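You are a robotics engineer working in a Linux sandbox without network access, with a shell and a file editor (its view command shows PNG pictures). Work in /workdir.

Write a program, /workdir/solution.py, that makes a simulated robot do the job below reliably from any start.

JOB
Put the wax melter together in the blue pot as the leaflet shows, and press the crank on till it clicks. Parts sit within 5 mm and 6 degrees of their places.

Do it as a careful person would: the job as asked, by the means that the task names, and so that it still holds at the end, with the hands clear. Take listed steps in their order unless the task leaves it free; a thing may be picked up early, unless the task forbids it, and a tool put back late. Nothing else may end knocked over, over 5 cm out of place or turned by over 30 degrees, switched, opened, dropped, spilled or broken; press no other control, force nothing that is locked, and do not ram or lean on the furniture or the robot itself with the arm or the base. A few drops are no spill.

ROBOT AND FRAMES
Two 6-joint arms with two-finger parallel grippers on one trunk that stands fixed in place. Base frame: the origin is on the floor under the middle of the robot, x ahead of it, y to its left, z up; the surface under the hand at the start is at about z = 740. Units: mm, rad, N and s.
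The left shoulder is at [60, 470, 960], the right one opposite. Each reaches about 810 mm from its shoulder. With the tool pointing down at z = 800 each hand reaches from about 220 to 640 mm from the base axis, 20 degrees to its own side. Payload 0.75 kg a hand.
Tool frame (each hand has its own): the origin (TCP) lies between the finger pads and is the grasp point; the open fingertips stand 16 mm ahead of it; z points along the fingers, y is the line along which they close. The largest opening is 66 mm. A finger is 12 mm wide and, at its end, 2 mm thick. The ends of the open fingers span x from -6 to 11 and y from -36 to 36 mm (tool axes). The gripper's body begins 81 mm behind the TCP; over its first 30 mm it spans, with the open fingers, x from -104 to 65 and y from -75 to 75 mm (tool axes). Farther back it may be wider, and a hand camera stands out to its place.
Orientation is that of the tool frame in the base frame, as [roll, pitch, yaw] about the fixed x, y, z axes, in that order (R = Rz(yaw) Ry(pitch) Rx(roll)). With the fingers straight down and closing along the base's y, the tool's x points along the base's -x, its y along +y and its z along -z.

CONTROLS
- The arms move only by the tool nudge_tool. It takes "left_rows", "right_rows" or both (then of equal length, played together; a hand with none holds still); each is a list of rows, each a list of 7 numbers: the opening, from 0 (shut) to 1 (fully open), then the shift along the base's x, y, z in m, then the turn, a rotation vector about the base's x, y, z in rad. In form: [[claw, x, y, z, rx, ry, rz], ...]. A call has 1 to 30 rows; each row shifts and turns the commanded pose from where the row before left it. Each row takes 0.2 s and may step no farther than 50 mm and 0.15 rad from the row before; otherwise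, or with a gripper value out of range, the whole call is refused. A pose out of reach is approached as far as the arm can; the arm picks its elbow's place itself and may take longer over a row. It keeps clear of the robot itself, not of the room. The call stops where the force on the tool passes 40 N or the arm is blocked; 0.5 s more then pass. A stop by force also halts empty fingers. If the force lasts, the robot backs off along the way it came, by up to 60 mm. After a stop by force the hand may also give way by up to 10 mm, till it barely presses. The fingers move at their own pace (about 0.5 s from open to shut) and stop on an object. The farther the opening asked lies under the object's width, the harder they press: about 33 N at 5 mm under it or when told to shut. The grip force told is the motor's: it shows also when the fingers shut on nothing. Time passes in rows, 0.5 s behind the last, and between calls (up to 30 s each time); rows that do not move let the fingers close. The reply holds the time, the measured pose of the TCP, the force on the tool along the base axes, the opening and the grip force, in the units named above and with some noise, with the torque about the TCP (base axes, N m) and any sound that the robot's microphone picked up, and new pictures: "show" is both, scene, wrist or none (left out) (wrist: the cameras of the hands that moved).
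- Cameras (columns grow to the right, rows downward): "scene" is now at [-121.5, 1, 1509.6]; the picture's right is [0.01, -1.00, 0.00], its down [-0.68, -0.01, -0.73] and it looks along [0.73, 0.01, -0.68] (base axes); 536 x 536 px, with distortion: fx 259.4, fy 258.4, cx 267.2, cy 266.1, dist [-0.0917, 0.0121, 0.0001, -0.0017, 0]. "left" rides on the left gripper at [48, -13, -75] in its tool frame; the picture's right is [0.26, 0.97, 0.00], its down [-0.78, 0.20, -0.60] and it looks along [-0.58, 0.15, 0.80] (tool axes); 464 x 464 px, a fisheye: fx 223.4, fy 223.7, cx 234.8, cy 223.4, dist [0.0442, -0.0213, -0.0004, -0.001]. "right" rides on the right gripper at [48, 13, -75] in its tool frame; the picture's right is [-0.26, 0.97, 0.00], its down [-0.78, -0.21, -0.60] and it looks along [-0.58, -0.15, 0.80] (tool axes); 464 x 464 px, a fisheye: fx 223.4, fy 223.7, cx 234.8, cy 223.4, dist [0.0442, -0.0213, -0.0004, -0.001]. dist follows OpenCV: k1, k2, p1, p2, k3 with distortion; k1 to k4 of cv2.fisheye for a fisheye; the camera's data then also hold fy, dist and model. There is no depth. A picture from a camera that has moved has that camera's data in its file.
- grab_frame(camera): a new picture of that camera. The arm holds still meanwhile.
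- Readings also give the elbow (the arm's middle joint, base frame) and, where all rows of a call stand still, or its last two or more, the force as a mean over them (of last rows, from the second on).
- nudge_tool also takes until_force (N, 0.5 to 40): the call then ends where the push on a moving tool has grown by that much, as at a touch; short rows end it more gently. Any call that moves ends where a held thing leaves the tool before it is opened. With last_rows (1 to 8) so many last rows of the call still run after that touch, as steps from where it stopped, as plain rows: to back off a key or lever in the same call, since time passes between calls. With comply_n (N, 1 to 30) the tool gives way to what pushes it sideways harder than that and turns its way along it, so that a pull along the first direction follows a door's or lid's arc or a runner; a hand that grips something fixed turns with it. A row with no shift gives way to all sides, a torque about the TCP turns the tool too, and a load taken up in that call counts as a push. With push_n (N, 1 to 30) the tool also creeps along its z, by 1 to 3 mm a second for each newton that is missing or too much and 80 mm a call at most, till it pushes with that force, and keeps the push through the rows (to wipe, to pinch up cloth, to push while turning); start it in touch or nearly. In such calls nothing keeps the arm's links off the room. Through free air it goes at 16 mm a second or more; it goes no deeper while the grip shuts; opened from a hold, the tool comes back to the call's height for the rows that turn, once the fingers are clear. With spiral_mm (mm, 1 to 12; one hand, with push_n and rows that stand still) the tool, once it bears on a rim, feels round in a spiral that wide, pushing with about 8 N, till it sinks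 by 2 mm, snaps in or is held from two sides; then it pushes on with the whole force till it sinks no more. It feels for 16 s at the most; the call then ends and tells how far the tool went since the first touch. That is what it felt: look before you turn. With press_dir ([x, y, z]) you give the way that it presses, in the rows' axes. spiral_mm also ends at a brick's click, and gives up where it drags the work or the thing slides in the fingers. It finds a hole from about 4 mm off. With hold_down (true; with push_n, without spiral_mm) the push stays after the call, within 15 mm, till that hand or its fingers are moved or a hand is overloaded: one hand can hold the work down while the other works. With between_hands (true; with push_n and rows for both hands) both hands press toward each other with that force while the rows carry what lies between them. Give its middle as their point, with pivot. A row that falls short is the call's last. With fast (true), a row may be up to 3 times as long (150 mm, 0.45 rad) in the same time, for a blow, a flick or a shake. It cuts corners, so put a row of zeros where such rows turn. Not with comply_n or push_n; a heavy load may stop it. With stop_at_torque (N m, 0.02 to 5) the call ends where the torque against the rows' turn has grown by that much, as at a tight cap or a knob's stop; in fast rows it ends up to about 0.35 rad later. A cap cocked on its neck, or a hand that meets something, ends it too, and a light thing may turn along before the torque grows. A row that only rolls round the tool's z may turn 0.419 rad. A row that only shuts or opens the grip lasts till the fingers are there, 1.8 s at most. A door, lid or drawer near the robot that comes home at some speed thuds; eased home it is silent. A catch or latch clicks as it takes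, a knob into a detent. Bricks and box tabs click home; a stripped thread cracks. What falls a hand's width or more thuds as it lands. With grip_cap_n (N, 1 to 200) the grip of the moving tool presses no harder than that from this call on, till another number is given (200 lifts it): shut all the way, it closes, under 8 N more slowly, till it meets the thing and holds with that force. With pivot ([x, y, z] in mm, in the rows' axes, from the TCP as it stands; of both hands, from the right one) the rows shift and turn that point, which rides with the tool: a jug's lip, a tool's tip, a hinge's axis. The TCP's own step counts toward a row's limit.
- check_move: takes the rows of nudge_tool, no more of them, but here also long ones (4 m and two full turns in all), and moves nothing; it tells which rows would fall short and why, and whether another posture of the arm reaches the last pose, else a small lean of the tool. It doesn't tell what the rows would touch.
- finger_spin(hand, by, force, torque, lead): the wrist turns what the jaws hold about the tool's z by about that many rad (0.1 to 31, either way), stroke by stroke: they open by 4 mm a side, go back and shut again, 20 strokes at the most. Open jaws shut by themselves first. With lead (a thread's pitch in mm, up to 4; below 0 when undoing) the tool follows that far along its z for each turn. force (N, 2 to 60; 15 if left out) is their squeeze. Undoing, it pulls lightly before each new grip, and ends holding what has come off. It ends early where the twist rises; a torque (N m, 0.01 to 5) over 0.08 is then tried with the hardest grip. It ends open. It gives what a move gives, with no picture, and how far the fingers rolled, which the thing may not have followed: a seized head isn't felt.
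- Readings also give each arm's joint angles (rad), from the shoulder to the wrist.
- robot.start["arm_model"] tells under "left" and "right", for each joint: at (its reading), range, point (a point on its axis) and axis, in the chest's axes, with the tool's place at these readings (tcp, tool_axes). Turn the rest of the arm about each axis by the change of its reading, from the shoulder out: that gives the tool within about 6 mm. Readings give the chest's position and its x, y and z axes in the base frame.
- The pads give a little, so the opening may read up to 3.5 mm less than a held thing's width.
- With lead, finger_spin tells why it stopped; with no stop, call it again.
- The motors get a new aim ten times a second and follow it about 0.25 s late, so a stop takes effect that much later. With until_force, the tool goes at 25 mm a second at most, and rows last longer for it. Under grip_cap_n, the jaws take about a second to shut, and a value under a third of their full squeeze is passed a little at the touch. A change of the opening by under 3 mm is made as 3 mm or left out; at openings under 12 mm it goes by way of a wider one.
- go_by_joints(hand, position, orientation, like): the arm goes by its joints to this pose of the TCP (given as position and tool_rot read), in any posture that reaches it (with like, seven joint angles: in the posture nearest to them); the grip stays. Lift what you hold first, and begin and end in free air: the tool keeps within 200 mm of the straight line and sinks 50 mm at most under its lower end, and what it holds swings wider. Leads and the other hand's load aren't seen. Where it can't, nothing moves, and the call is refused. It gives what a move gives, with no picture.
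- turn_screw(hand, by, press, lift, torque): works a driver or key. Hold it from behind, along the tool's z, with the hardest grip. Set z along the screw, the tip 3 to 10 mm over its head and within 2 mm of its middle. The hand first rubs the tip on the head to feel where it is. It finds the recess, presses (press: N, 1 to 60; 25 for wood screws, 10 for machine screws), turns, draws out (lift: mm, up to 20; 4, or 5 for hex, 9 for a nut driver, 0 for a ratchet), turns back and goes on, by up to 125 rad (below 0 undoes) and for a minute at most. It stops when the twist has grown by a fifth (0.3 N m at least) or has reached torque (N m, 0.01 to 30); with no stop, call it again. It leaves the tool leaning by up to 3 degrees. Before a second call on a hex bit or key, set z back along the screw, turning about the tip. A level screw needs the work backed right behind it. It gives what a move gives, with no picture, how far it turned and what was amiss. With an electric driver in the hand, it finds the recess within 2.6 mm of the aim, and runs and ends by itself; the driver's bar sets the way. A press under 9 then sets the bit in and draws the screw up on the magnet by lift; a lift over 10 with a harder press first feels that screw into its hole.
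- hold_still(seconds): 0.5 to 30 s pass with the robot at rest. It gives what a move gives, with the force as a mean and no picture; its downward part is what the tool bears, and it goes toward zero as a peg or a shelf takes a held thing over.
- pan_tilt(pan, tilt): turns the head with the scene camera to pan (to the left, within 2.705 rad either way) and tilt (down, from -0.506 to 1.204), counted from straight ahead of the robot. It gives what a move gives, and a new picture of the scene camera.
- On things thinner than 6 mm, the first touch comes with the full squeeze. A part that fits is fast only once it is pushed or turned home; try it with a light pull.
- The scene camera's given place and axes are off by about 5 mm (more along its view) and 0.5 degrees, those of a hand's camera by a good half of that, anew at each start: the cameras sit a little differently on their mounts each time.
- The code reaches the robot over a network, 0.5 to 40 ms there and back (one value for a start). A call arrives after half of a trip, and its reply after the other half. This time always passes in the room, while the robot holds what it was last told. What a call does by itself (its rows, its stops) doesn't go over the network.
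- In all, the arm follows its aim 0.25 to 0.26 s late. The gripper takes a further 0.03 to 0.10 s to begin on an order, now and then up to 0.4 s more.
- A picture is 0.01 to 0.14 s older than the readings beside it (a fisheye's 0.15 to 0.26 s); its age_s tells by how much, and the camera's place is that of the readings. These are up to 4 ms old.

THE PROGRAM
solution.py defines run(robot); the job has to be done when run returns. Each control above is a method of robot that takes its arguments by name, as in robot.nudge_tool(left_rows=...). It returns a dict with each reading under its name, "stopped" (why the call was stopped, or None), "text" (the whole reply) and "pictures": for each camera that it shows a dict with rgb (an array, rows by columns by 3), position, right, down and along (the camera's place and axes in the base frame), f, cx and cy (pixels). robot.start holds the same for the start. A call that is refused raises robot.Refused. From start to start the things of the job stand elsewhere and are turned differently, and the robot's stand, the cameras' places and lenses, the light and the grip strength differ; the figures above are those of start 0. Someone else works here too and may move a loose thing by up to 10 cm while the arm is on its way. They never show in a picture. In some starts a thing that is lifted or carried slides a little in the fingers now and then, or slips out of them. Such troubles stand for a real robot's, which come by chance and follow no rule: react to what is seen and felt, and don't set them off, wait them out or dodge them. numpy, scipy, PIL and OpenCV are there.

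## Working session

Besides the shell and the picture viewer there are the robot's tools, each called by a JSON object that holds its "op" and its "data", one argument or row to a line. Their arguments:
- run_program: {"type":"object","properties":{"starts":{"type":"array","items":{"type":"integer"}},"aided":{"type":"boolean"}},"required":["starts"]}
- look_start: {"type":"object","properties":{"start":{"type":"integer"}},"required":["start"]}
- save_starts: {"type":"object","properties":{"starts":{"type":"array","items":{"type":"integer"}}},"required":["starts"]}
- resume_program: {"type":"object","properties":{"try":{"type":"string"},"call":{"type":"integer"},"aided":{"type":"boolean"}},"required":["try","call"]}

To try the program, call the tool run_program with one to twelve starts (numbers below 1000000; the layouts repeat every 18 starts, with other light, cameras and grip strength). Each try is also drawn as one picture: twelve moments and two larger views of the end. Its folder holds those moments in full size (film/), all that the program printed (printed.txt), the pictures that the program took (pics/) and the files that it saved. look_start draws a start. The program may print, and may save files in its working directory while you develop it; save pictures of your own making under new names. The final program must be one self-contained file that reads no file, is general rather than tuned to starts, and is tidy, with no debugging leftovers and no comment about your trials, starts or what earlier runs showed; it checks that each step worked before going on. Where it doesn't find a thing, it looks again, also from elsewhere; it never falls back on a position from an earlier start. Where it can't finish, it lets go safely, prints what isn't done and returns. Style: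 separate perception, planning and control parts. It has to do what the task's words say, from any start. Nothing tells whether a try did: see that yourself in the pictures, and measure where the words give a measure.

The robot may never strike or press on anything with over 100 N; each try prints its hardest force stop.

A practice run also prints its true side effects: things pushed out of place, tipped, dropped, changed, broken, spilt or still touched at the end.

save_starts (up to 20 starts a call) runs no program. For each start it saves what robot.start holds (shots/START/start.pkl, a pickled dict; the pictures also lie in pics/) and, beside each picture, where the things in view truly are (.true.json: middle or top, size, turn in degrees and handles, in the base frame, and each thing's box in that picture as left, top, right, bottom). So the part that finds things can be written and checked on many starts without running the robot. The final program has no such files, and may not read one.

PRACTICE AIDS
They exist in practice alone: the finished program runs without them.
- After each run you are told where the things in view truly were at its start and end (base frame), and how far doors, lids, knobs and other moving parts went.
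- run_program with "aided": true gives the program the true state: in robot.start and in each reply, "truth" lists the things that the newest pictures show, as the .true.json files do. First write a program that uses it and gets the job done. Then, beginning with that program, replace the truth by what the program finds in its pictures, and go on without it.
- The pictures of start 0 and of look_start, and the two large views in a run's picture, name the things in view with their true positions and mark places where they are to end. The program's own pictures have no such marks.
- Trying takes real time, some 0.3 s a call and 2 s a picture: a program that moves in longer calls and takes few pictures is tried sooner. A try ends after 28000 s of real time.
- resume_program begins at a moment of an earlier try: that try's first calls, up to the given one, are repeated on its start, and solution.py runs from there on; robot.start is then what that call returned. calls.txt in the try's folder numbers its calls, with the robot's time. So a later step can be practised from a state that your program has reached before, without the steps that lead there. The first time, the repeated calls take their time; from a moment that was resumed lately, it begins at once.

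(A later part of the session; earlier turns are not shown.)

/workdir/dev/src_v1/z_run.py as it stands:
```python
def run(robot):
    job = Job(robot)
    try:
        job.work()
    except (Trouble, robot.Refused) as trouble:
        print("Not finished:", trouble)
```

{"op": "run_program", "data": {
  "starts": [114,115,116,117,118,119,120,121,122,123,124,125]
}}

```text
start 114: the program ran to its end; ended at 701 s after 412 calls; force stops 0; side effects: none; picture: runs/022_start114/film.png
truly, at the start (base frame, mm): water pot middle [505.0, -27.0, 807.0], turned 2.0 degrees; trivet middle [397.0, 203.0, 751.0], turned -89.0 degrees; wax pot middle [534.0, 270.0, 791.0], turned -89.0 degrees; stirrer middle [342.0, -286.0, 820.0], turned -84.0 degrees; melter lid middle [481.0, -282.0, 766.0], turned -84.0 degrees; wax strainer middle [597.0, 153.0, 760.0], turned -10.0 degrees; stopper middle [380.0, 313.0, 755.0], turned -89.0 degrees; dial thermometer middle [352.0, -377.0, 784.0], turned -84.0 degrees; crank middle [507.0, -390.0, 762.0], turned -84.0 degrees; stirrer block middle [345.0, -316.0, 760.0], turned -84.0 degrees; lid tray middle [441.0, -322.0, 746.0], turned -84.0 degrees; pot tray middle [467.0, 233.0, 746.0], turned -89.0 degrees
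truly, at the end (base frame, mm): water pot middle [502.0, -28.0, 807.0], turned 10.0 degrees; trivet middle [504.0, -38.0, 752.0], turned 10.0 degrees; wax pot middle [505.0, -38.0, 807.0], turned -121.0 degrees; stirrer middle [505.0, -38.0, 835.0], turned 11.0 degrees; melter lid middle [502.0, -18.0, 870.0], turned 10.0 degrees; wax strainer middle [473.0, -43.0, 855.0], turned 21.0 degrees; stopper middle [473.0, -43.0, 874.0], turned -66.0 degrees; dial thermometer middle [544.0, -30.0, 848.0], turned 9.0 degrees; crank middle [510.0, -63.0, 914.0], turned 10.0 degrees; stirrer block middle [345.0, -317.0, 760.0], turned -84.0 degrees; lid tray middle [441.0, -322.0, 746.0], turned -84.0 degrees
The wax melter is put together.

start 115: the program ran to its end; ended at 760 s after 446 calls; force stops 0; side effects: none; picture: runs/022_start115/film.png
truly, at the start (base frame, mm): water pot middle [447.0, 8.0, 807.0], turned -94.0 degrees; trivet middle [327.0, 241.0, 751.0], turned -91.0 degrees; wax pot middle [466.0, 302.0, 791.0], turned -91.0 degrees; stirrer middle [299.0, -276.0, 820.0], turned -87.0 degrees; melter lid middle [438.0, -279.0, 766.0], turned -87.0 degrees; wax strainer middle [442.0, 184.0, 760.0], turned -106.0 degrees; stopper middle [315.0, 351.0, 755.0], turned -91.0 degrees; dial thermometer middle [304.0, -367.0, 784.0], turned -87.0 degrees; crank middle [487.0, -396.0, 753.0], turned 176.0 degrees; stirrer block middle [300.0, -306.0, 760.0], turned -87.0 degrees; lid tray middle [396.0, -316.0, 746.0], turned -87.0 degrees; pot tray middle [398.0, 267.0, 746.0], turned -91.0 degrees; melter leaflet middle [708.0, 12.0, 873.0], turned -91.0 degrees
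truly, at the end (base frame, mm): water pot middle [446.0, 11.0, 807.0], turned -91.0 degrees; wax pot middle [434.0, 11.0, 807.0], turned -155.0 degrees; melter lid middle [452.0, 12.0, 870.0], turned -90.0 degrees; wax strainer middle [434.0, 45.0, 855.0], turned -151.0 degrees; stopper middle [434.0, 45.0, 874.0], turned -160.0 degrees; dial thermometer middle [433.0, -27.0, 848.0], turned -90.0 degrees; crank middle [406.0, 13.0, 914.0], turned -93.0 degrees; pot tray middle [398.0, 267.0, 746.0], turned -91.0 degrees; stirrer block middle [300.0, -308.0, 760.0], turned -88.0 degrees; lid tray middle [396.0, -317.0, 746.0], turned -87.0 degrees
The wax melter is put together.

start 116: the program ran to its end; ended at 723 s after 435 calls; force stops 0; side effects: none; picture: runs/022_start116/film.png
truly, at the start (base frame, mm): water pot middle [559.0, -75.0, 807.0], turned -85.0 degrees; trivet middle [438.0, 166.0, 751.0], turned -85.0 degrees; wax pot middle [569.0, 243.0, 791.0], turned -85.0 degrees; stirrer middle [388.0, -327.0, 820.0], turned -88.0 degrees; melter lid middle [527.0, -334.0, 766.0], turned -88.0 degrees; wax strainer middle [582.0, 111.0, 760.0], turned 128.0 degrees; stopper middle [413.0, 275.0, 755.0], turned -85.0 degrees; dial thermometer middle [391.0, -418.0, 784.0], turned -88.0 degrees; crank middle [545.0, -443.0, 762.0], turned -88.0 degrees; pot tray middle [505.0, 201.0, 746.0], turned -85.0 degrees; stirrer block middle [389.0, -357.0, 760.0], turned -88.0 degrees; lid tray middle [484.0, -370.0, 746.0], turned -88.0 degrees
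truly, at the end (base frame, mm): water pot middle [563.0, -73.0, 807.0], turned -77.0 degrees; trivet middle [552.0, -76.0, 752.0], turned 103.0 degrees; wax pot middle [553.0, -76.0, 807.0], turned -163.0 degrees; stirrer middle [552.0, -76.0, 835.0], turned -77.0 degrees; melter lid middle [572.0, -71.0, 870.0], turned -77.0 degrees; wax strainer middle [545.0, -41.0, 855.0], turned 95.0 degrees; stopper middle [545.0, -42.0, 874.0], turned -140.0 degrees; dial thermometer middle [562.0, -113.0, 848.0], turned -77.0 degrees; crank middle [527.0, -82.0, 914.0], turned -75.0 degrees; stirrer block middle [389.0, -358.0, 760.0], turned -88.0 degrees; lid tray middle [484.0, -370.0, 746.0], turned -88.0 degrees
The wax melter is put together.

start 117: the program ran to its end; ended at 822 s after 493 calls; force stops 0; side effects: none; picture: runs/022_start117/film.png
truly, at the start (base frame, mm): water pot middle [553.0, -33.0, 807.0], turned -178.0 degrees; trivet middle [437.0, 210.0, 751.0], turned -91.0 degrees; wax pot middle [576.0, 272.0, 791.0], turned -91.0 degrees; stirrer middle [403.0, -265.0, 820.0], turned -90.0 degrees; melter lid middle [542.0, -275.0, 766.0], turned -90.0 degrees; wax strainer middle [596.0, 157.0, 760.0], turned -91.0 degrees; stopper middle [423.0, 320.0, 755.0], turned -91.0 degrees; dial thermometer middle [403.0, -356.0, 784.0], turned -90.0 degrees; crank middle [571.0, -385.0, 753.0], turned -116.0 degrees; stirrer block middle [403.0, -295.0, 760.0], turned -90.0 degrees; pot tray middle [507.0, 237.0, 746.0], turned -91.0 degrees; lid tray middle [498.0, -310.0, 746.0], turned -90.0 degrees
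truly, at the end (base frame, mm): water pot middle [554.0, -35.0, 807.0], turned 168.0 degrees; wax pot middle [557.0, -25.0, 807.0], turned -169.0 degrees; stirrer middle [557.0, -24.0, 835.0], turned -12.0 degrees; melter lid middle [553.0, -43.0, 870.0], turned 168.0 degrees; wax strainer middle [591.0, -31.0, 855.0], turned -76.0 degrees; stopper middle [591.0, -31.0, 874.0], turned -103.0 degrees; dial thermometer middle [520.0, -15.0, 848.0], turned 168.0 degrees; crank middle [563.0, 3.0, 914.0], turned 168.0 degrees; stirrer block middle [403.0, -296.0, 760.0], turned -90.0 degrees; lid tray middle [498.0, -310.0, 746.0], turned -90.0 degrees; pot tray middle [507.0, 237.0, 746.0], turned -91.0 degrees
Trying again, as the strainer is no longer where it was.
The wax melter is put together.

start 118: the program ran to its end; ended at 714 s after 422 calls; force stops 0; side effects: none; picture: runs/022_start118/film.png
truly, at the start (base frame, mm): water pot middle [495.0, -13.0, 807.0], turned 129.0 degrees; trivet middle [378.0, 242.0, 751.0], turned -90.0 degrees; wax pot middle [516.0, 306.0, 791.0], turned -90.0 degrees; stirrer middle [326.0, -268.0, 820.0], turned -90.0 degrees; melter lid middle [465.0, -278.0, 766.0], turned -90.0 degrees; wax strainer middle [493.0, 195.0, 760.0], turned -142.0 degrees; stopper middle [363.0, 352.0, 755.0], turned -90.0 degrees; dial thermometer middle [327.0, -359.0, 784.0], turned -90.0 degrees; crank middle [480.0, -388.0, 762.0], turned -90.0 degrees; stirrer block middle [326.0, -298.0, 760.0], turned -90.0 degrees; pot tray middle [448.0, 270.0, 746.0], turned -90.0 degrees; lid tray middle [421.0, -313.0, 746.0], turned -90.0 degrees
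truly, at the end (base frame, mm): water pot middle [503.0, -14.0, 807.0], turned 143.0 degrees; wax pot middle [510.0, -5.0, 807.0], turned -103.0 degrees; stirrer middle [511.0, -5.0, 835.0], turned -36.0 degrees; melter lid middle [500.0, -20.0, 870.0], turned 143.0 degrees; wax strainer middle [539.0, -25.0, 855.0], turned -134.0 degrees; stopper middle [539.0, -25.0, 874.0], turned -106.0 degrees; dial thermometer middle [480.0, 18.0, 848.0], turned 144.0 degrees; crank middle [528.0, 17.0, 914.0], turned 143.0 degrees; stirrer block middle [324.0, -299.0, 760.0], turned -90.0 degrees; lid tray middle [421.0, -313.0, 746.0], turned -90.0 degrees; pot tray middle [448.0, 270.0, 746.0], turned -90.0 degrees
The wax melter is put together.

start 119: the program ran to its end; ended at 862 s after 524 calls; force stops 0; side effects: none; picture: runs/022_start119/film.png
truly, at the start (base frame, mm): water pot middle [554.0, -4.0, 807.0], turned 110.0 degrees; trivet middle [437.0, 246.0, 751.0], turned -91.0 degrees; wax pot middle [576.0, 307.0, 791.0], turned -91.0 degrees; stirrer middle [386.0, -310.0, 820.0], turned -82.0 degrees; melter lid middle [525.0, -301.0, 766.0], turned -82.0 degrees; wax strainer middle [578.0, 173.0, 760.0], turned 75.0 degrees; stopper middle [424.0, 356.0, 755.0], turned -91.0 degrees; dial thermometer middle [398.0, -400.0, 784.0], turned -83.0 degrees; crank middle [584.0, -391.0, 753.0], turned 31.0 degrees; stirrer block middle [390.0, -339.0, 760.0], turned -82.0 degrees; lid tray middle [486.0, -342.0, 746.0], turned -82.0 degrees; pot tray middle [507.0, 273.0, 746.0], turned -91.0 degrees
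truly, at the end (base frame, mm): water pot middle [554.0, -5.0, 807.0], turned 120.0 degrees; wax pot middle [565.0, 0.0, 807.0], turned -172.0 degrees; melter lid middle [549.0, -9.0, 870.0], turned 120.0 degrees; wax strainer middle [584.0, -30.0, 855.0], turned 83.0 degrees; stopper middle [583.0, -29.0, 874.0], turned -130.0 degrees; dial thermometer middle [547.0, 33.0, 848.0], turned 119.0 degrees; crank middle [590.0, 14.0, 914.0], turned 120.0 degrees; stirrer block middle [390.0, -340.0, 760.0], turned -83.0 degrees; lid tray middle [486.0, -342.0, 746.0], turned -82.0 degrees; pot tray middle [507.0, 273.0, 746.0], turned -91.0 degrees
The wax melter is put together.

start 120: the program ran to its end; ended at 844 s after 501 calls; force stops 0; side effects: none; picture: runs/022_start120/film.png
truly, at the start (base frame, mm): water pot middle [568.0, -17.0, 807.0], turned -61.0 degrees; trivet middle [428.0, 242.0, 751.0], turned -90.0 degrees; wax pot middle [566.0, 306.0, 791.0], turned -90.0 degrees; stirrer middle [401.0, -275.0, 820.0], turned -88.0 degrees; melter lid middle [540.0, -282.0, 766.0], turned -88.0 degrees; wax strainer middle [531.0, 178.0, 760.0], turned 87.0 degrees; stopper middle [413.0, 352.0, 755.0], turned -90.0 degrees; dial thermometer middle [404.0, -366.0, 784.0], turned -89.0 degrees; crank middle [558.0, -400.0, 753.0], turned -162.0 degrees; stirrer block middle [402.0, -305.0, 760.0], turned -88.0 degrees; lid tray middle [497.0, -318.0, 746.0], turned -88.0 degrees; pot tray middle [498.0, 270.0, 746.0], turned -90.0 degrees
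truly, at the end (base frame, mm): water pot middle [573.0, -18.0, 807.0], turned -61.0 degrees; trivet middle [563.0, -22.0, 752.0], turned -61.0 degrees; wax pot middle [563.0, -23.0, 807.0], turned -106.0 degrees; stirrer middle [563.0, -23.0, 835.0], turned -60.0 degrees; melter lid middle [580.0, -13.0, 870.0], turned -60.0 degrees; wax strainer middle [546.0, 7.0, 855.0], turned 48.0 degrees; stopper middle [546.0, 7.0, 874.0], turned -133.0 degrees; dial thermometer middle [583.0, -55.0, 848.0], turned -61.0 degrees; crank middle [539.0, -35.0, 914.0], turned -62.0 degrees; stirrer block middle [400.0, -307.0, 760.0], turned -88.0 degrees; lid tray middle [497.0, -318.0, 746.0], turned -88.0 degrees
Trying again, as a move was cut short (stopped in row 6 (right hand): the held thing left the tool; the commanded pose is now the measured one).
Trying again, as a move was cut short (stopped in row 5 (right hand): the held thing left the tool; the commanded pose is now the measured one).
The wax melter is put together.

start 121: the program ran to its end; ended at 689 s after 422 calls; force stops 0; side effects: none; picture: runs/022_start121/film.png
truly, at the start (base frame, mm): water pot middle [515.0, -29.0, 807.0], turned -98.0 degrees; trivet middle [382.0, 232.0, 751.0], turned -88.0 degrees; wax pot middle [517.0, 301.0, 791.0], turned -88.0 degrees; stirrer middle [337.0, -282.0, 820.0], turned -83.0 degrees; melter lid middle [476.0, -276.0, 766.0], turned -83.0 degrees; wax strainer middle [543.0, 162.0, 760.0], turned -137.0 degrees; stopper middle [363.0, 342.0, 755.0], turned -88.0 degrees; dial thermometer middle [348.0, -372.0, 784.0], turned -83.0 degrees; crank middle [504.0, -383.0, 762.0], turned -83.0 degrees; stirrer block middle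 [340.0, -312.0, 760.0], turned -83.0 degrees; pot tray middle [451.0, 263.0, 746.0], turned -88.0 degrees; lid tray middle [436.0, -316.0, 746.0], turned -83.0 degrees
truly, at the end (base frame, mm): water pot middle [516.0, -32.0, 807.0], turned -104.0 degrees; trivet middle [503.0, -29.0, 752.0], turned -104.0 degrees; wax pot middle [503.0, -29.0, 807.0], turned -144.0 degrees; stirrer middle [502.0, -29.0, 835.0], turned -102.0 degrees; melter lid middle [521.0, -34.0, 870.0], turned -103.0 degrees; wax strainer middle [510.0, 3.0, 855.0], turned 165.0 degrees; stopper middle [510.0, 3.0, 874.0], turned -168.0 degrees; dial thermometer middle [494.0, -67.0, 848.0], turned -103.0 degrees; crank middle [476.0, -22.0, 914.0], turned -105.0 degrees; stirrer block middle [339.0, -313.0, 760.0], turned -82.0 degrees; lid tray middle [436.0, -316.0, 746.0], turned -83.0 degrees; pot tray middle [451.0, 262.0, 746.0], turned -88.0 degrees
The wax melter is put together.

start 122: the program ran to its end; ended at 930 s after 506 calls; force stops 0; side effects: none; picture: runs/022_start122/film.png
truly, at the start (base frame, mm): water pot middle [434.0, -24.0, 807.0], turned 92.0 degrees; trivet middle [328.0, 242.0, 751.0], turned -90.0 degrees; wax pot middle [466.0, 306.0, 791.0], turned -90.0 degrees; stirrer middle [289.0, -264.0, 820.0], turned -90.0 degrees; melter lid middle [428.0, -274.0, 766.0], turned -90.0 degrees; wax strainer middle [464.0, 181.0, 760.0], turned -47.0 degrees; stopper middle [313.0, 352.0, 755.0], turned -90.0 degrees; dial thermometer middle [289.0, -355.0, 784.0], turned -90.0 degrees; crank middle [442.0, -384.0, 762.0], turned -90.0 degrees; stirrer block middle [289.0, -294.0, 760.0], turned -90.0 degrees; pot tray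 middle [398.0, 270.0, 746.0], turned -90.0 degrees; lid tray middle [384.0, -309.0, 746.0], turned -90.0 degrees; melter leaflet middle [724.0, -39.0, 873.0], turned -105.0 degrees
truly, at the end (base frame, mm): water pot middle [433.0, -25.0, 807.0], turned 90.0 degrees; wax pot middle [444.0, -26.0, 807.0], turned -131.0 degrees; stirrer middle [445.0, -27.0, 835.0], turned -89.0 degrees; melter lid middle [426.0, -26.0, 870.0], turned 88.0 degrees; wax strainer middle [444.0, -61.0, 855.0], turned -92.0 degrees; stopper middle [444.0, -62.0, 874.0], turned 173.0 degrees; dial thermometer middle [446.0, 11.0, 848.0], turned 89.0 degrees; crank middle [473.0, -27.0, 914.0], turned 90.0 degrees; stirrer block middle [288.0, -295.0, 760.0], turned -90.0 degrees; lid tray middle [384.0, -309.0, 746.0], turned -90.0 degrees; pot tray middle [398.0, 270.0, 746.0], turned -90.0 degrees
Trying again, as a move was cut short (stopped in row 3 (right hand): the held thing left the tool; the commanded pose is now the measured one).
Trying again, as the thermometer does not sit in its place.
The wax melter is put together.

start 123: the program ran to its end; ended at 709 s after 426 calls; force stops 0; side effects: none; picture: runs/022_start123/film.png
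truly, at the start (base frame, mm): water pot middle [435.0, -15.0, 807.0], turned -91.0 degrees; trivet middle [328.0, 242.0, 751.0], turned -90.0 degrees; wax pot middle [466.0, 306.0, 791.0], turned -90.0 degrees; stirrer middle [303.0, -265.0, 820.0], turned -90.0 degrees; melter lid middle [442.0, -275.0, 766.0], turned -90.0 degrees; wax strainer middle [439.0, 189.0, 760.0], turned 88.0 degrees; stopper middle [313.0, 352.0, 755.0], turned -90.0 degrees; dial thermometer middle [304.0, -356.0, 784.0], turned -90.0 degrees; crank middle [457.0, -385.0, 762.0], turned -90.0 degrees; stirrer block middle [303.0, -295.0, 760.0], turned -90.0 degrees; pot tray middle [398.0, 270.0, 746.0], turned -90.0 degrees; lid tray middle [398.0, -310.0, 746.0], turned -90.0 degrees
truly, at the end (base frame, mm): water pot middle [435.0, -17.0, 807.0], turned -95.0 degrees; trivet middle [423.0, -16.0, 752.0], turned -95.0 degrees; wax pot middle [424.0, -17.0, 807.0], turned -116.0 degrees; stirrer middle [424.0, -17.0, 835.0], turned -95.0 degrees; melter lid middle [443.0, -18.0, 870.0], turned -95.0 degrees; wax strainer middle [428.0, 17.0, 855.0], turned 39.0 degrees; stopper middle [428.0, 16.0, 874.0], turned -140.0 degrees; dial thermometer middle [421.0, -55.0, 848.0], turned -95.0 degrees; crank middle [397.0, -14.0, 914.0], turned -96.0 degrees; stirrer block middle [303.0, -294.0, 760.0], turned -90.0 degrees; lid tray middle [398.0, -310.0, 746.0], turned -90.0 degrees; pot tray middle [398.0, 270.0, 746.0], turned -90.0 degrees
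Trying again, as the stopper is no longer where it was.
The wax melter is put together.

start 124: the program ran to its end; ended at 705 s after 426 calls; force stops 0; side effects: none; picture: runs/022_start124/film.png
truly, at the start (base frame, mm): water pot middle [463.0, -92.0, 807.0], turned -83.0 degrees; trivet middle [328.0, 142.0, 751.0], turned -90.0 degrees; wax pot middle [466.0, 206.0, 791.0], turned -90.0 degrees; stirrer middle [300.0, -363.0, 820.0], turned -94.0 degrees; melter lid middle [437.0, -383.0, 766.0], turned -94.0 degrees; wax strainer middle [438.0, 76.0, 760.0], turned -66.0 degrees; stopper middle [313.0, 252.0, 755.0], turned -90.0 degrees; dial thermometer middle [293.0, -453.0, 784.0], turned -94.0 degrees; crank middle [444.0, -494.0, 762.0], turned -94.0 degrees; stirrer block middle [297.0, -393.0, 760.0], turned -94.0 degrees; pot tray middle [398.0, 170.0, 746.0], turned -90.0 degrees; lid tray middle [391.0, -415.0, 746.0], turned -94.0 degrees
truly, at the end (base frame, mm): water pot middle [465.0, -94.0, 807.0], turned -82.0 degrees; trivet middle [454.0, -95.0, 752.0], turned -82.0 degrees; wax pot middle [454.0, -96.0, 807.0], turned -127.0 degrees; stirrer middle [453.0, -96.0, 835.0], turned -82.0 degrees; melter lid middle [472.0, -93.0, 870.0], turned -81.0 degrees; wax strainer middle [448.0, -64.0, 855.0], turned -96.0 degrees; stopper middle [449.0, -64.0, 874.0], turned -126.0 degrees; dial thermometer middle [460.0, -135.0, 848.0], turned -81.0 degrees; crank middle [426.0, -100.0, 914.0], turned -83.0 degrees; stirrer block middle [297.0, -394.0, 760.0], turned -94.0 degrees; lid tray middle [391.0, -415.0, 746.0], turned -94.0 degrees
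The wax melter is put together.

start 125: the program ran to its end; ended at 707 s after 425 calls; force stops 0; side effects: none; picture: runs/022_start125/film.png
truly, at the start (base frame, mm): water pot middle [448.0, -57.0, 807.0], turned -76.0 degrees; trivet middle [328.0, 192.0, 751.0], turned -90.0 degrees; wax pot middle [466.0, 256.0, 791.0], turned -90.0 degrees; stirrer middle [294.0, -317.0, 820.0], turned -90.0 degrees; melter lid middle [433.0, -327.0, 766.0], turned -90.0 degrees; wax strainer middle [525.0, 123.0, 760.0], turned 15.0 degrees; stopper middle [313.0, 302.0, 755.0], turned -90.0 degrees; dial thermometer middle [294.0, -408.0, 784.0], turned -90.0 degrees; crank middle [447.0, -437.0, 762.0], turned -90.0 degrees; pot tray middle [398.0, 220.0, 746.0], turned -90.0 degrees; stirrer block middle [294.0, -347.0, 760.0], turned -90.0 degrees; lid tray middle [389.0, -362.0, 746.0], turned -90.0 degrees; melter leaflet middle [734.0, -48.0, 873.0], turned -87.0 degrees
truly, at the end (base frame, mm): water pot middle [445.0, -62.0, 807.0], turned -80.0 degrees; wax pot middle [435.0, -65.0, 807.0], turned -101.0 degrees; melter lid middle [455.0, -61.0, 870.0], turned -79.0 degrees; wax strainer middle [430.0, -32.0, 855.0], turned 2.0 degrees; stopper middle [431.0, -33.0, 874.0], turned -125.0 degrees; dial thermometer middle [443.0, -103.0, 848.0], turned -80.0 degrees; crank middle [409.0, -68.0, 914.0], turned -83.0 degrees; stirrer block middle [291.0, -349.0, 760.0], turned -90.0 degrees; lid tray middle [389.0, -362.0, 746.0], turned -90.0 degrees; pot tray middle [398.0, 220.0, 746.0], turned -90.0 degrees
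The wax melter is put together.
```

View /workdir/runs/022_start120/film.png

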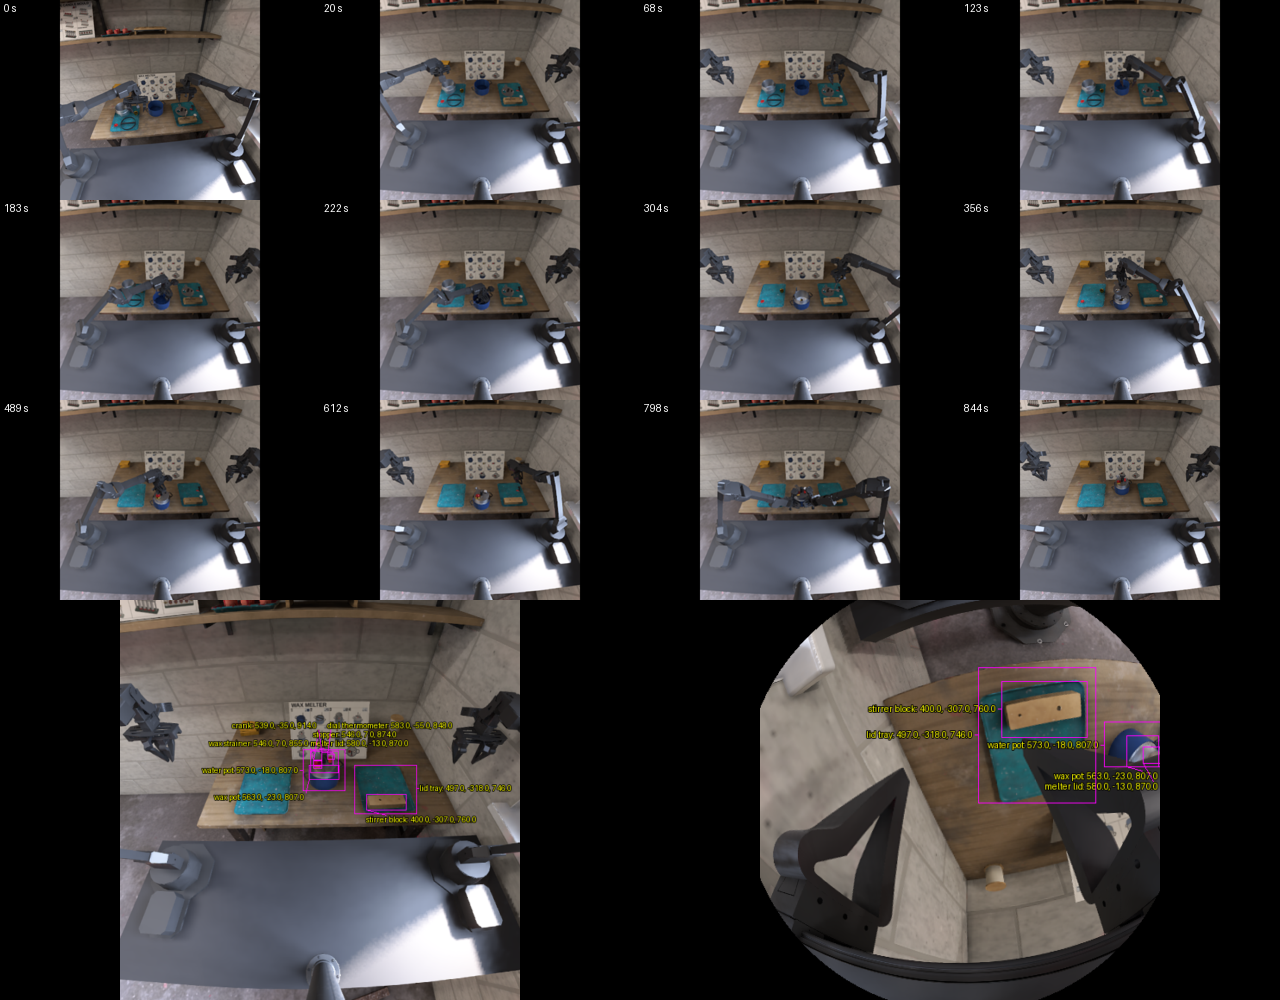

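View /workdir/runs/022_start122/film.png

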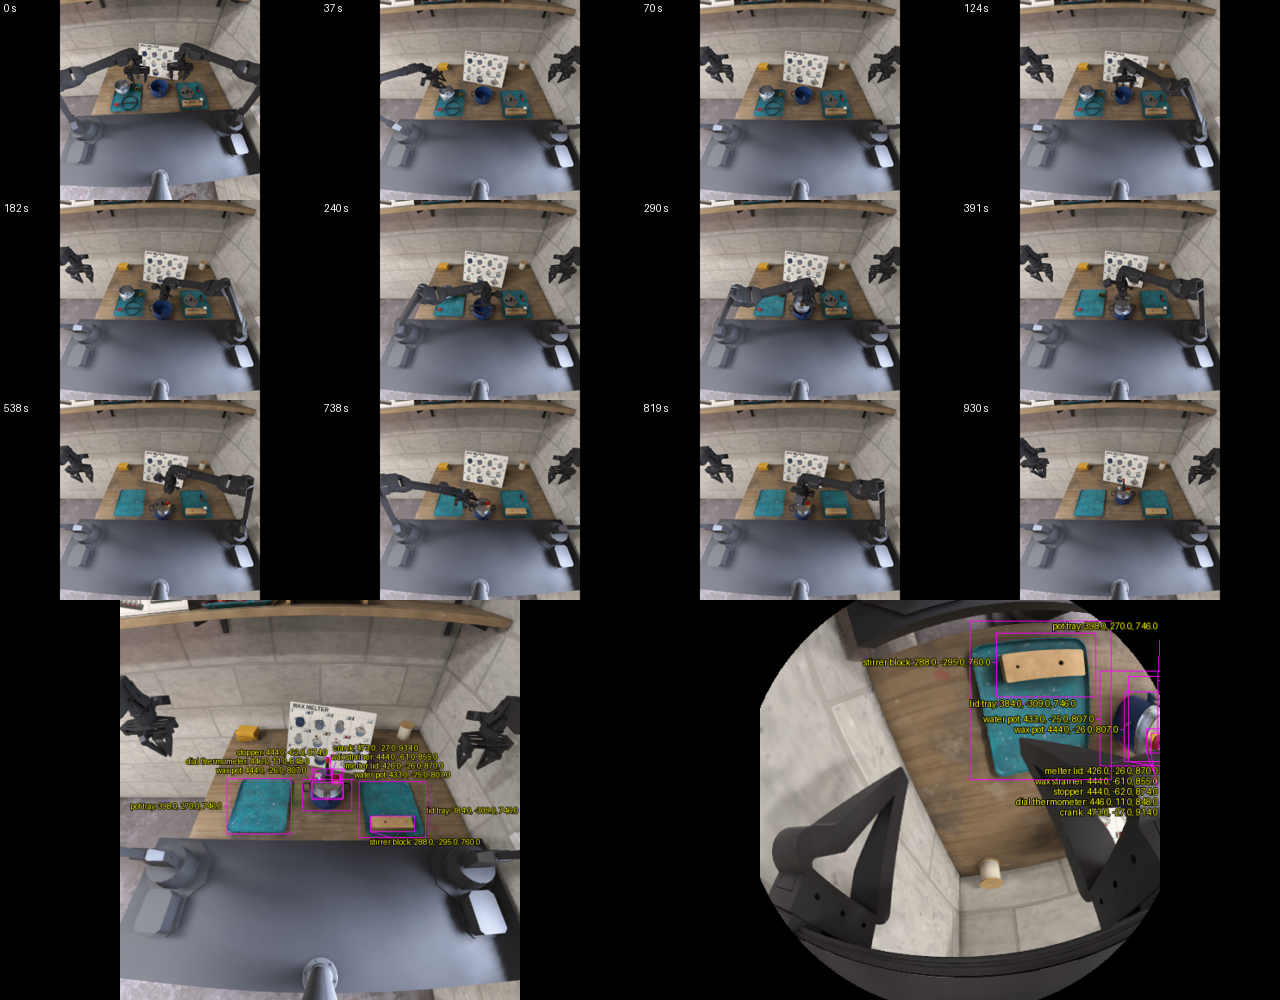

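```bash
cd /workdir && ls runs/022_start122 && head -5 runs/022_start122/calls.txt && for s in 114 115 116 117 118 119 120 121 122 123 124 125; do echo "== $s"; grep -n -i -E "left the tool|thud|click|sound|crack" runs/022_start$s/calls.txt | cut -c1-220; done
```

```text
calls.txt
film
film.png
pics
printed.txt
solution.py
1 3.6 s nudge_tool
2 7.1 s nudge_tool
3 8.2 s pan_tilt
4 11.5 s nudge_tool
5 12.3 s nudge_tool
== 114
== 115
== 116
== 117
== 118
== 119
== 120
== 121
== 122
== 123
== 124
== 125
```

```bash
cd /workdir && cat src/h_job.py src/z_run.py
```

```text
# =============================================================================
# The job
# =============================================================================

# Pan and tilt of the head for an overview, and those to try next.
HEAD_AIMS = ((0, 0.92), (0, 0.7), (0.3, 0.92), (-0.3, 0.92))
# Roll, lean, height and shift along x of the views that calibrate an arm.
CALIBRATION_VIEWS = ((0, -15, 1020, 0), (0, -30, 950, -40), (70, -25, 960, 0), (140, -30, 970, 40),
                     (80, 0, 940, 0), (0, 15, 940, 90), (-80, 0, 940, 0), (-140, -30, 970, -40),
                     (-70, -25, 960, 40))
# Roll and lean of the wide views of a place.
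WIDE_VIEWS = ((-45, -10), (40, 0), (110, -20), (0, -28))
# The tray on which each part is sought first.
TRAY_PARTS = {"left": ("wax pot", "trivet", "strainer", "stopper"),
              "right": ("lid", "thermometer", "stirrer", "crank")}
# Shifts and turns of the aim for a part that will not go in.
PROBES = [(0, 0, 0), (0, 0, 0), (2, 1, 1.5), (-2, -1, -1.5), (-1, 2, -1), (1, -2, 1)]
# The least likeness of a thing where it is expected, and of one that is searched for.
SEEN, FOUND = 0.35, 0.48
TRIES = 7


class Job:
    """The map of the things, which of them are in the pot or lost from sight, and the steps."""

    def __init__(self, robot):
        self.robot = robot
        self.arms = {hand: Arm(robot, hand) for hand in SIDE}
        self.things, self.trays = {}, []
        self.to_do, self.built, self.lost = list(FITTINGS), ["pot"], set()
        self.snags = collections.Counter()
        self.active = self.taken_from = self.home = None

    def everything(self, *but):
        return [thing for thing in [*self.things.values(), *self.trays] if thing.name not in but]

    def stack(self):
        return [self.things[name] for name in self.built]

    def held(self, arm):
        return next((thing for thing in self.things.values() if thing.holder == arm.hand), None)

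    def lose(self, name, message):
        self.lost.add(name)
        raise Trouble(f"the {name} {message}")

    # ---- moving about

    def travel(self, arm, pose):
        """Go up, over whatever stands in the way, and down to a pose."""
        z = Obstacles(self.everything()).clear_height(arm.tool, pose, self.held(arm))
        if arm.tool[2, 3] < z - 6:
            arm.slide(at_height(arm.tool, z), 20)
        arm.swing(at_height(pose, max(z, pose[2, 3])), 0.09 if self.held(arm) else 0.12)
        if pose[2, 3] < z - 6:
            arm.slide(pose)

    def park(self, arm):
        pose = tool_pose((330, 470 * SIDE[arm.hand], 1080), 0)
        if length(arm.miss(pose, PAD)) < 40:
            return
        if self.things:
            self.travel(arm, pose)
        else:
            arm.swing(pose)

    def withdraw(self):
        for arm in self.arms.values():
            self.park(arm)

    def use(self, hand):
        for arm in self.arms.values():
            if arm.hand != hand:
                self.park(arm)
        self.active = self.arms[hand]
        return self.active

    # ---- looking

    def views_over(self, arm, pose):
        """Two views from above a pose, with the hand turned as it is there."""
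        views, obstacles = [], Obstacles(self.everything())
        spots = [displaced(pose, np.pad(s * 36 * unit(pose[:2, 1]), (0, 4))) for s in (-1, 1)]
        z = obstacles.clear_height(*spots) + 8
        for spot in sorted(spots, key=lambda spot: length(arm.miss(spot, PAD))):
            self.travel(arm, at_height(spot, z))
            arm.grip(FULL_OPENING)
            views.append(arm.look())
        return views

    def views_toward(self, target, hand=None, count=2):
        """Some wide views of a place."""
        hand = hand or min(SIDE, key=lambda hand: length(target - SHOULDER[hand]))
        arm, views = self.use(hand), []
        for roll, lean in WIDE_VIEWS[:count]:
            self.travel(arm, viewpoint(arm.errors, target, roll * DEG, lean * DEG, 965))
            arm.grip(FULL_OPENING)
            views.append(arm.look())
        return views

    def overview(self):
        """Begin a new map with the pot and the trays as the head sees them."""
        self.withdraw()
        for pan, tilt in HEAD_AIMS:
            view = View(self.robot.pan_tilt(pan=pan, tilt=tilt)["pictures"]["scene"])
            self.trays, pot = find_trays(view), find_pot(view)
            if pot and len(self.trays) == 2:
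                self.things, self.lost = {"pot": pot}, set()
                return
        raise Trouble("the pot and the two trays were not found")

    def calibrate(self, hand, tray):
        """Learn an arm's errors from views round its tray, and find the things there and the pot."""
        arm, views, known = self.use(hand), [], set(self.things)
        for roll, lean, z, ahead in CALIBRATION_VIEWS:
            arm.swing(viewpoint(arm.errors, tray.position + (ahead, 0, 6), roll * DEG, lean * DEG, z))
            views.append(arm.look())
        calibrate_mount(views)
        tray.put(tray.pose, loose((10, 10, 0.2), (0.1, 0.1, 2)))
        fit(views, [tray], [arm.errors.joints, tray.play], (), (30, 20, 10, 6, 4), by_tint=True)
        fit(views, [tray], arm.errors.unknowns() + [tray.play], (), (4, 3), fingers=True)
        for name in TRAY_PARTS[hand]:
            if not self.search(views[:8:2], name, np.append(tray.position[:2], TRAY_Z)):
                self.lost.add(name)
        place = self.things["pot"].position
        views += self.views_toward(place + (0, 0, 60), hand)
        self.things["pot"] = seek(views[-2:], "pot", [shift(z=TABLE_Z)], place, 110, self.everything("pot"))[1]
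        turn_to_post(views[-2:], self.things["pot"], self.everything())
        things = [tray] + [thing for name, thing in self.things.items() if name == "pot" or name not in known]
        for thing in things[1:]:
            level = is_lying(thing.pose) or thing.name in STALKED
            z = TABLE_Z if thing.name == "pot" else TRAY_Z
            loosen(thing, thing.pose if level else at_height(upright(thing.pose), z), 8, 0.2, 0.1)
        unknowns = arm.errors.unknowns() + [thing.play for thing in things] + [view.wobble for view in views]
        fit(views, things, unknowns, (), (4, 3, 2), fingers=True)
        return things

    def survey(self):
        """Find all things, and turn both arms' maps about the shoulders till they agree on the pot."""
        self.overview()
        maps = [self.calibrate(hand, tray) for hand, tray in zip(SIDE, self.trays)]
        left, right = (things[1].position for things in maps)
        if length(right - left) < 30:
            tangents = [SIDE[hand] * np.cross((0, 0, 1), right - SHOULDER[hand])[:2] for hand in SIDE]
            for hand, things, angle in zip(SIDE, maps, np.linalg.solve(np.transpose(tangents), (right - left)[:2])):
                self.arms[hand].errors.joints.value[0] -= SIDE[hand] * angle
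                for thing in things:
                    thing.put(shift(*SHOULDER[hand]) @ turn_z(angle) @ shift(*-SHOULDER[hand]) @ thing.pose)

    def search(self, views, name, place, radius=140):
        """Seek a loose part round a place, and at its height; tells whether it was found."""
        others, finds = self.everything(name), []
        if name in STALKED and "block" in self.things:
            finds.append(seek_in_block(views, name, self.things["block"], others))
        if not finds or finds[0][0] < FOUND or name in self.lost:
            postures = [raised(posture, place[2]) for posture in POSTURES[name]]
            finds.append(seek(views, name, postures, place, radius, others))
        score, thing = max(finds, key=lambda find: find[0])
        if place[2] == TRAY_Z > floor_at(self.trays, thing.position):
            thing.put(raised(thing.pose, TABLE_Z - TRAY_Z))
            score = track(views, thing, others)
        if score < FOUND:
            return False
        self.things[name] = thing
        self.lost.discard(name)
        if name == "thermometer" and not is_lying(thing.pose):
            read_dial(views, thing)
            self.things["block"] = find_block(views, thing, self.everything("block"))
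        return True

    def find_part(self, name):
        """Seek a part where it was last, on the trays, round the pot, on the lid and beyond the trays."""
        things = [self.things.get(name), *self.trays, self.things["pot"]]
        places = [(np.append(thing.position[:2], TRAY_Z), 140) for thing in things if thing]
        if "lid" in self.built:
            places.append((apply(self.things["lid"].pose, (0, 0, LID_TOP)), 50))
        for tray, side in zip(self.trays, SIDE.values()):
            places.append((np.append(tray.position[:2] + (0, 240 * side), TRAY_Z), 140))
        for place, radius in places:
            if self.search(self.views_toward(place, count=4), name, place, radius):
                return
        raise Trouble(f"the {name} is nowhere to be seen")

    def find_stack(self):
        """Find the pot, with all that is in it, after it has been moved."""
        pot, top = self.things["pot"], self.things[[name for name in self.built if name in BULKY][-1]]
        views = self.views_toward(np.append(top.position[:2], TABLE_Z + 60))
        score, found = seek(views, top.name, [shift(z=seat_height(top.name))], top.position, 120,
                            self.everything(*self.built))
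        if score < SEEN:
            raise Trouble("the pot is nowhere to be seen")
        self.move_stack(shift(*found.position - top.position))
        turned = best_pose(views, Thing("pot", pot.pose), turns_near(pot, 45), self.everything("pot"))
        self.move_stack(turned @ inverse(pot.pose))
        if top.name != "lid":
            turn_to_post(views, pot, self.everything())
        self.lost.discard("pot")
        self.measure_stack(views)

    def move_stack(self, move):
        for thing in self.stack():
            thing.put(move @ thing.pose)

    def measure_stack(self, views):
        track_stack(views, self.stack(), map(seat_height, self.built), self.everything())
        if max(likeness(views, thing, self.everything()) for thing in self.stack() if thing.name in BULKY) < SEEN:
            self.lose("pot", "is no longer where it was")

    def measure_held(self, arm, thing):
        view = arm.look()
        if track_held(view, thing, self.everything()) < SEEN / 2:
            raise Trouble(f"the {thing.name} does not lie right in the fingers")
        if thing.name == "thermometer" and not is_lying(self.taken_from):
            read_dial([view], thing)
        return view

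    # ---- handling

    def way_in(self, name, turn=0.0):
        """The poses that a part passes on its way in, and last its seat."""
        pot = self.things["pot"].pose
        yaw = yaw_of(pot)
        if name == "lid":
            yaw = bearing(apply(pot, (POST_X, 0, 120)) - apply(self.things["wax pot"].pose, (0, 0, 95)))
        elif name == "thermometer":
            yaw += wrapped(yaw_of(self.things["lid"].pose) - yaw) / 2
        return [shift(*apply(self.things[base].pose, point)) @ turn_z(yaw + turn) for base, point in FITTINGS[name]]

    def twist(self, name, pose):
        """How far a part at a pose is turned from its place."""
        if name in ANY_TURN:
            return 0.0
        return wrapped(yaw_of(pose) - yaw_of(self.way_in(name)[-1]), SYMMETRY[name] or 2 * math.pi)

    def plan(self, thing, goals, holds, lifts=(50, 50)):
        """The better of the two arms' ways to bring a thing to one of the goals, or None."""
        obstacles = Obstacles(self.everything(thing.name))
        best = min((plan_transfer(arm.errors, thing, goals, holds, lifts, obstacles)
                    for arm in self.arms.values()), key=lambda plan: plan.cost)
        return best if best.hand else None

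    def arm_for(self, plan, thing):
        if plan:
            return self.use(plan.hand)
        if thing.name not in self.built:
            self.lost.add(thing.name)
        raise Trouble(f"no arm can move the {thing.name} to its place")

    def pick(self, arm, thing, plan):
        """Look at a thing from near by, and close the fingers on it."""
        views, before = self.views_over(arm, thing.pose @ plan.grasp), thing.pose
        if thing.name in self.built:
            self.measure_stack(views)
        elif track(views, thing, self.everything()) < SEEN:
            self.lose(thing.name, "is no longer where it was")
        if thing.name == "thermometer" and not is_lying(thing.pose):
            read_dial(views, thing)
        if length(difference(before, thing.pose)[3:]) > 0.3:
            raise Trouble(f"the {thing.name} has turned")
        pose = raised(thing.pose @ plan.grasp, min(1.5 * self.snags[thing.name], 2.5))
        arm.grip(plan.opening)
        arm.slide(at_height(pose, arm.tool[2, 3]))
        arm.slide(raised(pose, 14), 10)
        arm.settle(pose, PAD, 1.2)
        arm.grip(0)
        if arm.opening > plan.width + 1.5:
            self.snags[thing.name] += 1
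            raise Trouble(f"the fingers have met more than the {thing.name}'s hold")
        if arm.opening < max(plan.width - 3.5, 0.8):
            self.lose(thing.name, "is not between the fingers")
        self.taken_from = thing.pose
        thing.put(inverse(arm.tool) @ thing.pose, holder=arm.hand)

    def lower(self, arm, thing, way):
        """Lower a held thing through a list of its poses; tells whether it has come to the last."""
        foot, grasp = thing.position, inverse(thing.pose)
        if not all(arm.enter(gate @ grasp, foot) for gate in way[:-1]):
            return False
        return arm.sink(raised(way[-1] @ grasp, -3), foot) < 10

    def let_go(self, arm):
        thing = self.held(arm)
        if thing:
            thing.put(arm.tool @ thing.pose)
        arm.grip(arm.opening + 14)
        arm.back_off()

    def set_down(self, arm, thing, pose):
        in_block = thing.name in STALKED and not is_lying(pose)
        way = [at_height(pose, TRAY_Z + BLOCK_HEIGHT), pose] if in_block else [pose]
        self.travel(arm, raised(way[0] @ inverse(thing.pose), 14))
        if not self.lower(arm, thing, way):
            arm.relax()
        self.let_go(arm)

    def recover(self):
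        """After trouble, put back what is held and bring the hands up."""
        for arm in self.arms.values():
            thing = self.held(arm)
            if thing and thing.name not in self.built and arm.still_holds():
                with contextlib.suppress(Trouble):
                    self.set_down(arm, thing, self.taken_from)
            if self.held(arm):
                self.let_go(arm)
                self.account_for(thing)
            elif arm.claw == 0:
                self.let_go(arm)

    def account_for(self, thing):
        """Note where to look first for a thing that has left the fingers on its way."""
        if thing.name in self.built:
            self.lost.add("pot")
        elif length((thing.position - self.way_in(thing.name)[-1][:3, 3])[:2]) < 15:
            self.built.append(thing.name)
        else:
            self.lost.add(thing.name)

    # ---- the steps

    def drag_pot(self, goal, holds):
        """Take hold of the pot and slide it, with all that is in it, toward a pose."""
        pot = self.things["pot"]
        plan = self.plan(pot, [goal], holds)
        arm = self.arm_for(plan, pot)
        self.pick(arm, pot, plan)
        if self.home is None:
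            self.home = self.taken_from
        move = upright(goal) @ inverse(upright(self.taken_from))
        pose = at_height(move @ arm.tool, arm.tool[2, 3] + 2)
        arm.slide(pose, 10, free=False)
        arm.slide(shift(*arm.miss(pose, PAD)[:2]) @ pose, 30, free=False)
        arm.relax()
        pot.put(self.taken_from)
        self.move_stack(move)
        self.let_go(arm)
        self.find_stack()

    def draw_pot_near(self):
        pot = self.things["pot"]
        spot = work_spot(pot, self.trays)
        for _ in range(3):
            if length((pot.position - spot)[:2]) < 22:
                return
            self.drag_pot(pose_of(spot, pot.pose[:3, :3]), RIM_HOLDS)
        raise Trouble("the pot does not follow the hand")

    def get_behind_pot(self, arm, way):
        """Bring the shut fingers to a pose from which they can push the pot that way, and return it."""
        arm.grip(0)
        obstacles = Obstacles(self.everything()), Obstacles(self.everything(*self.built))
        for pose in shoving_poses(arm.errors, self.things["pot"], way, *obstacles):
            start = pose @ shift(z=-110)
            if arm.can_pass([raised(start, 150)] + [shift(-3, 0, -3) @ pose @ shift(z=z) for z in (-110, -50, 0)]):
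                self.travel(arm, start)
                arm.slide(pose @ shift(z=-25), 10)
                arm.settle(pose, PAD, 1.5)
                return pose
        raise Trouble(f"the {arm.hand} hand cannot get behind the pot")

    def shove_pot(self, way):
        """Push the pot away from the robot with both hands."""
        self.withdraw()
        poses = {}
        try:
            for arm in self.arms.values():
                poses[arm] = self.get_behind_pot(arm, way)
            shove(poses, way + 2 * SHOVE_GAP * unit(way))
        finally:
            for arm in poses:
                arm.relax()
                arm.back_off(-110 * arm.tool[:3, 2] - SHOVE_GAP * unit(arm.tool[:3, 2] * (1, 1, 0)))
        self.move_stack(shift(*way))
        self.find_stack()

    def return_pot(self):
        """Bring the pot back to where and how it stood."""
        pot = self.things["pot"]
        for _ in range(4):
            way = (self.home[:3, 3] - pot.position) * (1, 1, 0)
            if length(way) < 30 and abs(wrapped(yaw_of(self.home) - yaw_of(pot.pose))) < 22 * DEG:
                return
            if way[0] > 20:
                self.shove_pot(way)
            else:
                self.drag_pot(self.home, HANDLE_HOLDS)
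        raise Trouble("the pot does not go back")

    def move(self, thing, plan):
        """Put a loose part down in another place or posture."""
        arm = self.arm_for(plan, thing)
        self.pick(arm, thing, plan)
        arm.slide(raised(arm.tool, 40), 10)
        self.travel(arm, raised(plan.goal @ inverse(thing.pose), 30))
        self.measure_held(arm, thing)
        self.set_down(arm, thing, plan.goal)

    def plan_fitting(self, thing):
        """The plan for putting a part in; a lying one may go in turned any way."""
        name, way, lying = thing.name, self.way_in(thing.name), is_lying(thing.pose)
        turns = AROUND if lying or name in ANY_TURN else np.arange(0, 6, SYMMETRY[name] or 7)
        return self.plan(thing, [way[-1] @ turn_z(turn) for turn in turns], (LYING_HOLDS if lying else HOLDS)[name],
                         (40, way[0][2, 3] - way[-1][2, 3] + 12))

    def plan_righting(self, thing, spots):
        """The plan for standing a lying part on one of the spots or, if it cannot stand, for putting it in."""
        if thing.name in STALKED:
            return self.plan_fitting(thing)
        standing = raised(POSTURES[thing.name][0], TRAY_Z)
        return self.plan(thing, placings(thing, standing, spots), LYING_HOLDS[thing.name])

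    def stand_up(self, name):
        """Make a lying part ready to be put in; if no arm can right it as it lies, first lay it another way."""
        for _ in range(4):
            thing = self.things[name]
            if not is_lying(thing.pose):
                return
            spots = free_spots(self.trays, Obstacles(self.everything(name)), thing)
            plan = self.plan_righting(thing, spots)
            if plan:
                if name not in STALKED:
                    self.move(thing, plan)
                return
            lying = [raised(posture, TRAY_Z) for posture in POSTURES[name] if is_lying(posture)]
            handy = [pose for posture in lying for pose in placings(thing, posture, spots[:2])
                     if self.plan_righting(Thing(name, pose), spots[:2])]
            self.move(thing, self.plan(thing, handy, LYING_HOLDS[name]))
            self.find_part(name)
        raise Trouble(f"the {name} does not stand")

    def put_in(self, name):
        thing = self.things[name]
        plan = self.plan_fitting(thing)
        arm = self.arm_for(plan, thing)
        turn = yaw_of(plan.goal) - yaw_of(self.way_in(name)[-1])
        if name in WIDE:
            views = self.views_over(arm, plan.goal @ plan.grasp)
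            self.measure_stack(views)
            if name == "lid":
                track_lean(views, self.things["stirrer"], self.everything(), (0, 0, 8), 0.6, 4)
        self.pick(arm, thing, plan)
        arm.slide(raised(arm.tool, 36), 9)
        for x, y, degrees in PROBES:
            self.travel(arm, raised(self.way_in(name, turn)[0] @ inverse(thing.pose), 18))
            view = self.measure_held(arm, thing)
            if name not in WIDE:
                self.measure_stack([view])
            elif has_strayed(View(self.robot.grab_frame(camera="scene")["pictures"]["scene"]), self.things["pot"]):
                self.lose("pot", "has been moved")
            if self.lower(arm, thing, [shift(x, y) @ pose for pose in self.way_in(name, turn + degrees * DEG)]):
                self.built.append(name)
                self.let_go(arm)
                return
        raise Trouble(f"the {name} does not go in")

    def check(self, name):
        """Make sure that a part is in its place; returns how far it is turned there."""
        thing, arm = self.things[name], self.active
        thing.put(shift(*self.way_in(name)[-1][:3, 3]) @ turn_z(yaw_of(thing.pose)))
        for look in (lambda: self.views_over(arm, pose_of(thing.position, arm.tool[:3, :3])),
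                     lambda: self.views_toward(apply(thing.pose, thing.middle), arm.hand)):
            views = look()
            self.measure_stack(views)
            track(views, thing, self.everything(), 1, 20)
            off = length(thing.position - self.way_in(name)[-1][:3, 3])
            if name == "stopper":
                track_lean(views, thing, self.everything(), thing.middle, 4.5, 28)
            if off < 5 and likeness(views, thing, self.everything()) > 0.8 * SEEN:
                break
        else:
            self.built.remove(name)
            self.lose(name, "does not sit in its place")
        if tilt_of(thing.pose) > 12 * DEG:
            self.built.remove(name)
            raise Trouble(f"the {name} sits askew")
        if name == "thermometer":
            read_dial(views, thing)
        return self.twist(name, thing.pose)

    def untwist(self, name):
        """Take hold of a part in its seat and turn it the right way."""
        thing = self.things[name]
        plan = self.plan(thing, [spun(thing.pose, -self.twist(name, thing.pose))], HOLDS[name])
        arm = self.arm_for(plan, thing)
        self.pick(arm, thing, plan)
        self.measure_held(arm, thing)
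        place = apply(arm.tool, PAD)
        for _ in range(2 + int(abs(self.twist(name, self.taken_from)) / 0.3)):
            pose = spun(arm.tool, -np.clip(self.twist(name, arm.tool @ thing.pose), -0.3, 0.3))
            arm.creep(shift(*place - apply(pose, PAD)) @ pose, PAD, free=False)
        self.let_go(arm)

    def press_home(self, name):
        """Press on the top of a part with the tips of the shut fingers."""
        thing, (height, forces) = self.things[name], PRESSES[name]
        thing.put(shift(*self.way_in(name)[-1][:3, 3]) @ turn_z(yaw_of(thing.pose)))
        plan = self.plan(thing, [thing.pose], holds_at(0, [(0, 0, height + 5)], AROUND), (20, 20))
        arm = self.arm_for(plan, thing)
        self.measure_stack(self.views_over(arm, thing.pose @ plan.grasp))
        pose = thing.pose @ plan.grasp
        corner = FINGERTIP - (np.clip(50 * pose[2, 0], -4, 4), 0, 0)
        pose = shift(*apply(thing.pose, (0, 0, height)) - apply(pose, corner)) @ pose
        arm.grip(0)
        arm.slide(at_height(pose, arm.tool[2, 3]))
        arm.settle(raised(pose, 7), corner)
        for depth in (0, 5):
            arm.creep(raised(pose, -depth), corner, free=False)
        arm.press(corner, forces)
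        arm.relax()
        arm.back_off()

    def install(self, name):
        if name not in self.built:
            if name == "trivet":
                self.draw_pot_near()
            if name in self.lost:
                self.find_part(name)
            if name in LYING_HOLDS:
                self.stand_up(name)
            for arm in self.arms.values():
                arm.clicked = False
            self.put_in(name)
        for rounds in range(7):
            twist = self.check(name)
            if abs(twist) > SLACK.get(name, 180) * DEG and rounds < 3:
                self.untwist(name)
            elif name == "stopper" and (rounds == 0 or tilt_of(self.things[name].pose) > 8 * DEG):
                self.press_home(name)
            elif name == "crank" and not any(arm.clicked for arm in self.arms.values()):
                self.press_home(name)
            else:
                return
        raise Trouble(f"the {name} does not go home")

    def persist(self, step, *arguments):
        """Do a step, starting it again after trouble."""
        for tries_left in reversed(range(TRIES)):
            try:
                self.recover()
                if "pot" in self.lost:
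                    self.find_stack()
                step(*arguments)
                return
            except Trouble as trouble:
                if not tries_left:
                    raise
                print(f"Trying again, as {trouble}.")

    def work(self):
        self.persist(self.survey)
        for name in FITTINGS:
            self.persist(self.install, name)
            self.to_do.remove(name)
        if self.home is not None:
            self.persist(self.return_pot)


def run(robot):
    job = Job(robot)
    try:
        job.work()
        print("The wax melter is put together.")
    except (Trouble, robot.Refused) as trouble:
        undone = [f"fitting the {name}" for name in job.to_do]
        if job.home is not None:
            undone.append("putting the pot back")
        print(f"Stopped, as {trouble}. Not done: {', '.join(undone)}.")
    finally:
        for step in (job.recover, job.withdraw):
            with contextlib.suppress(Trouble, robot.Refused):
                step()
```

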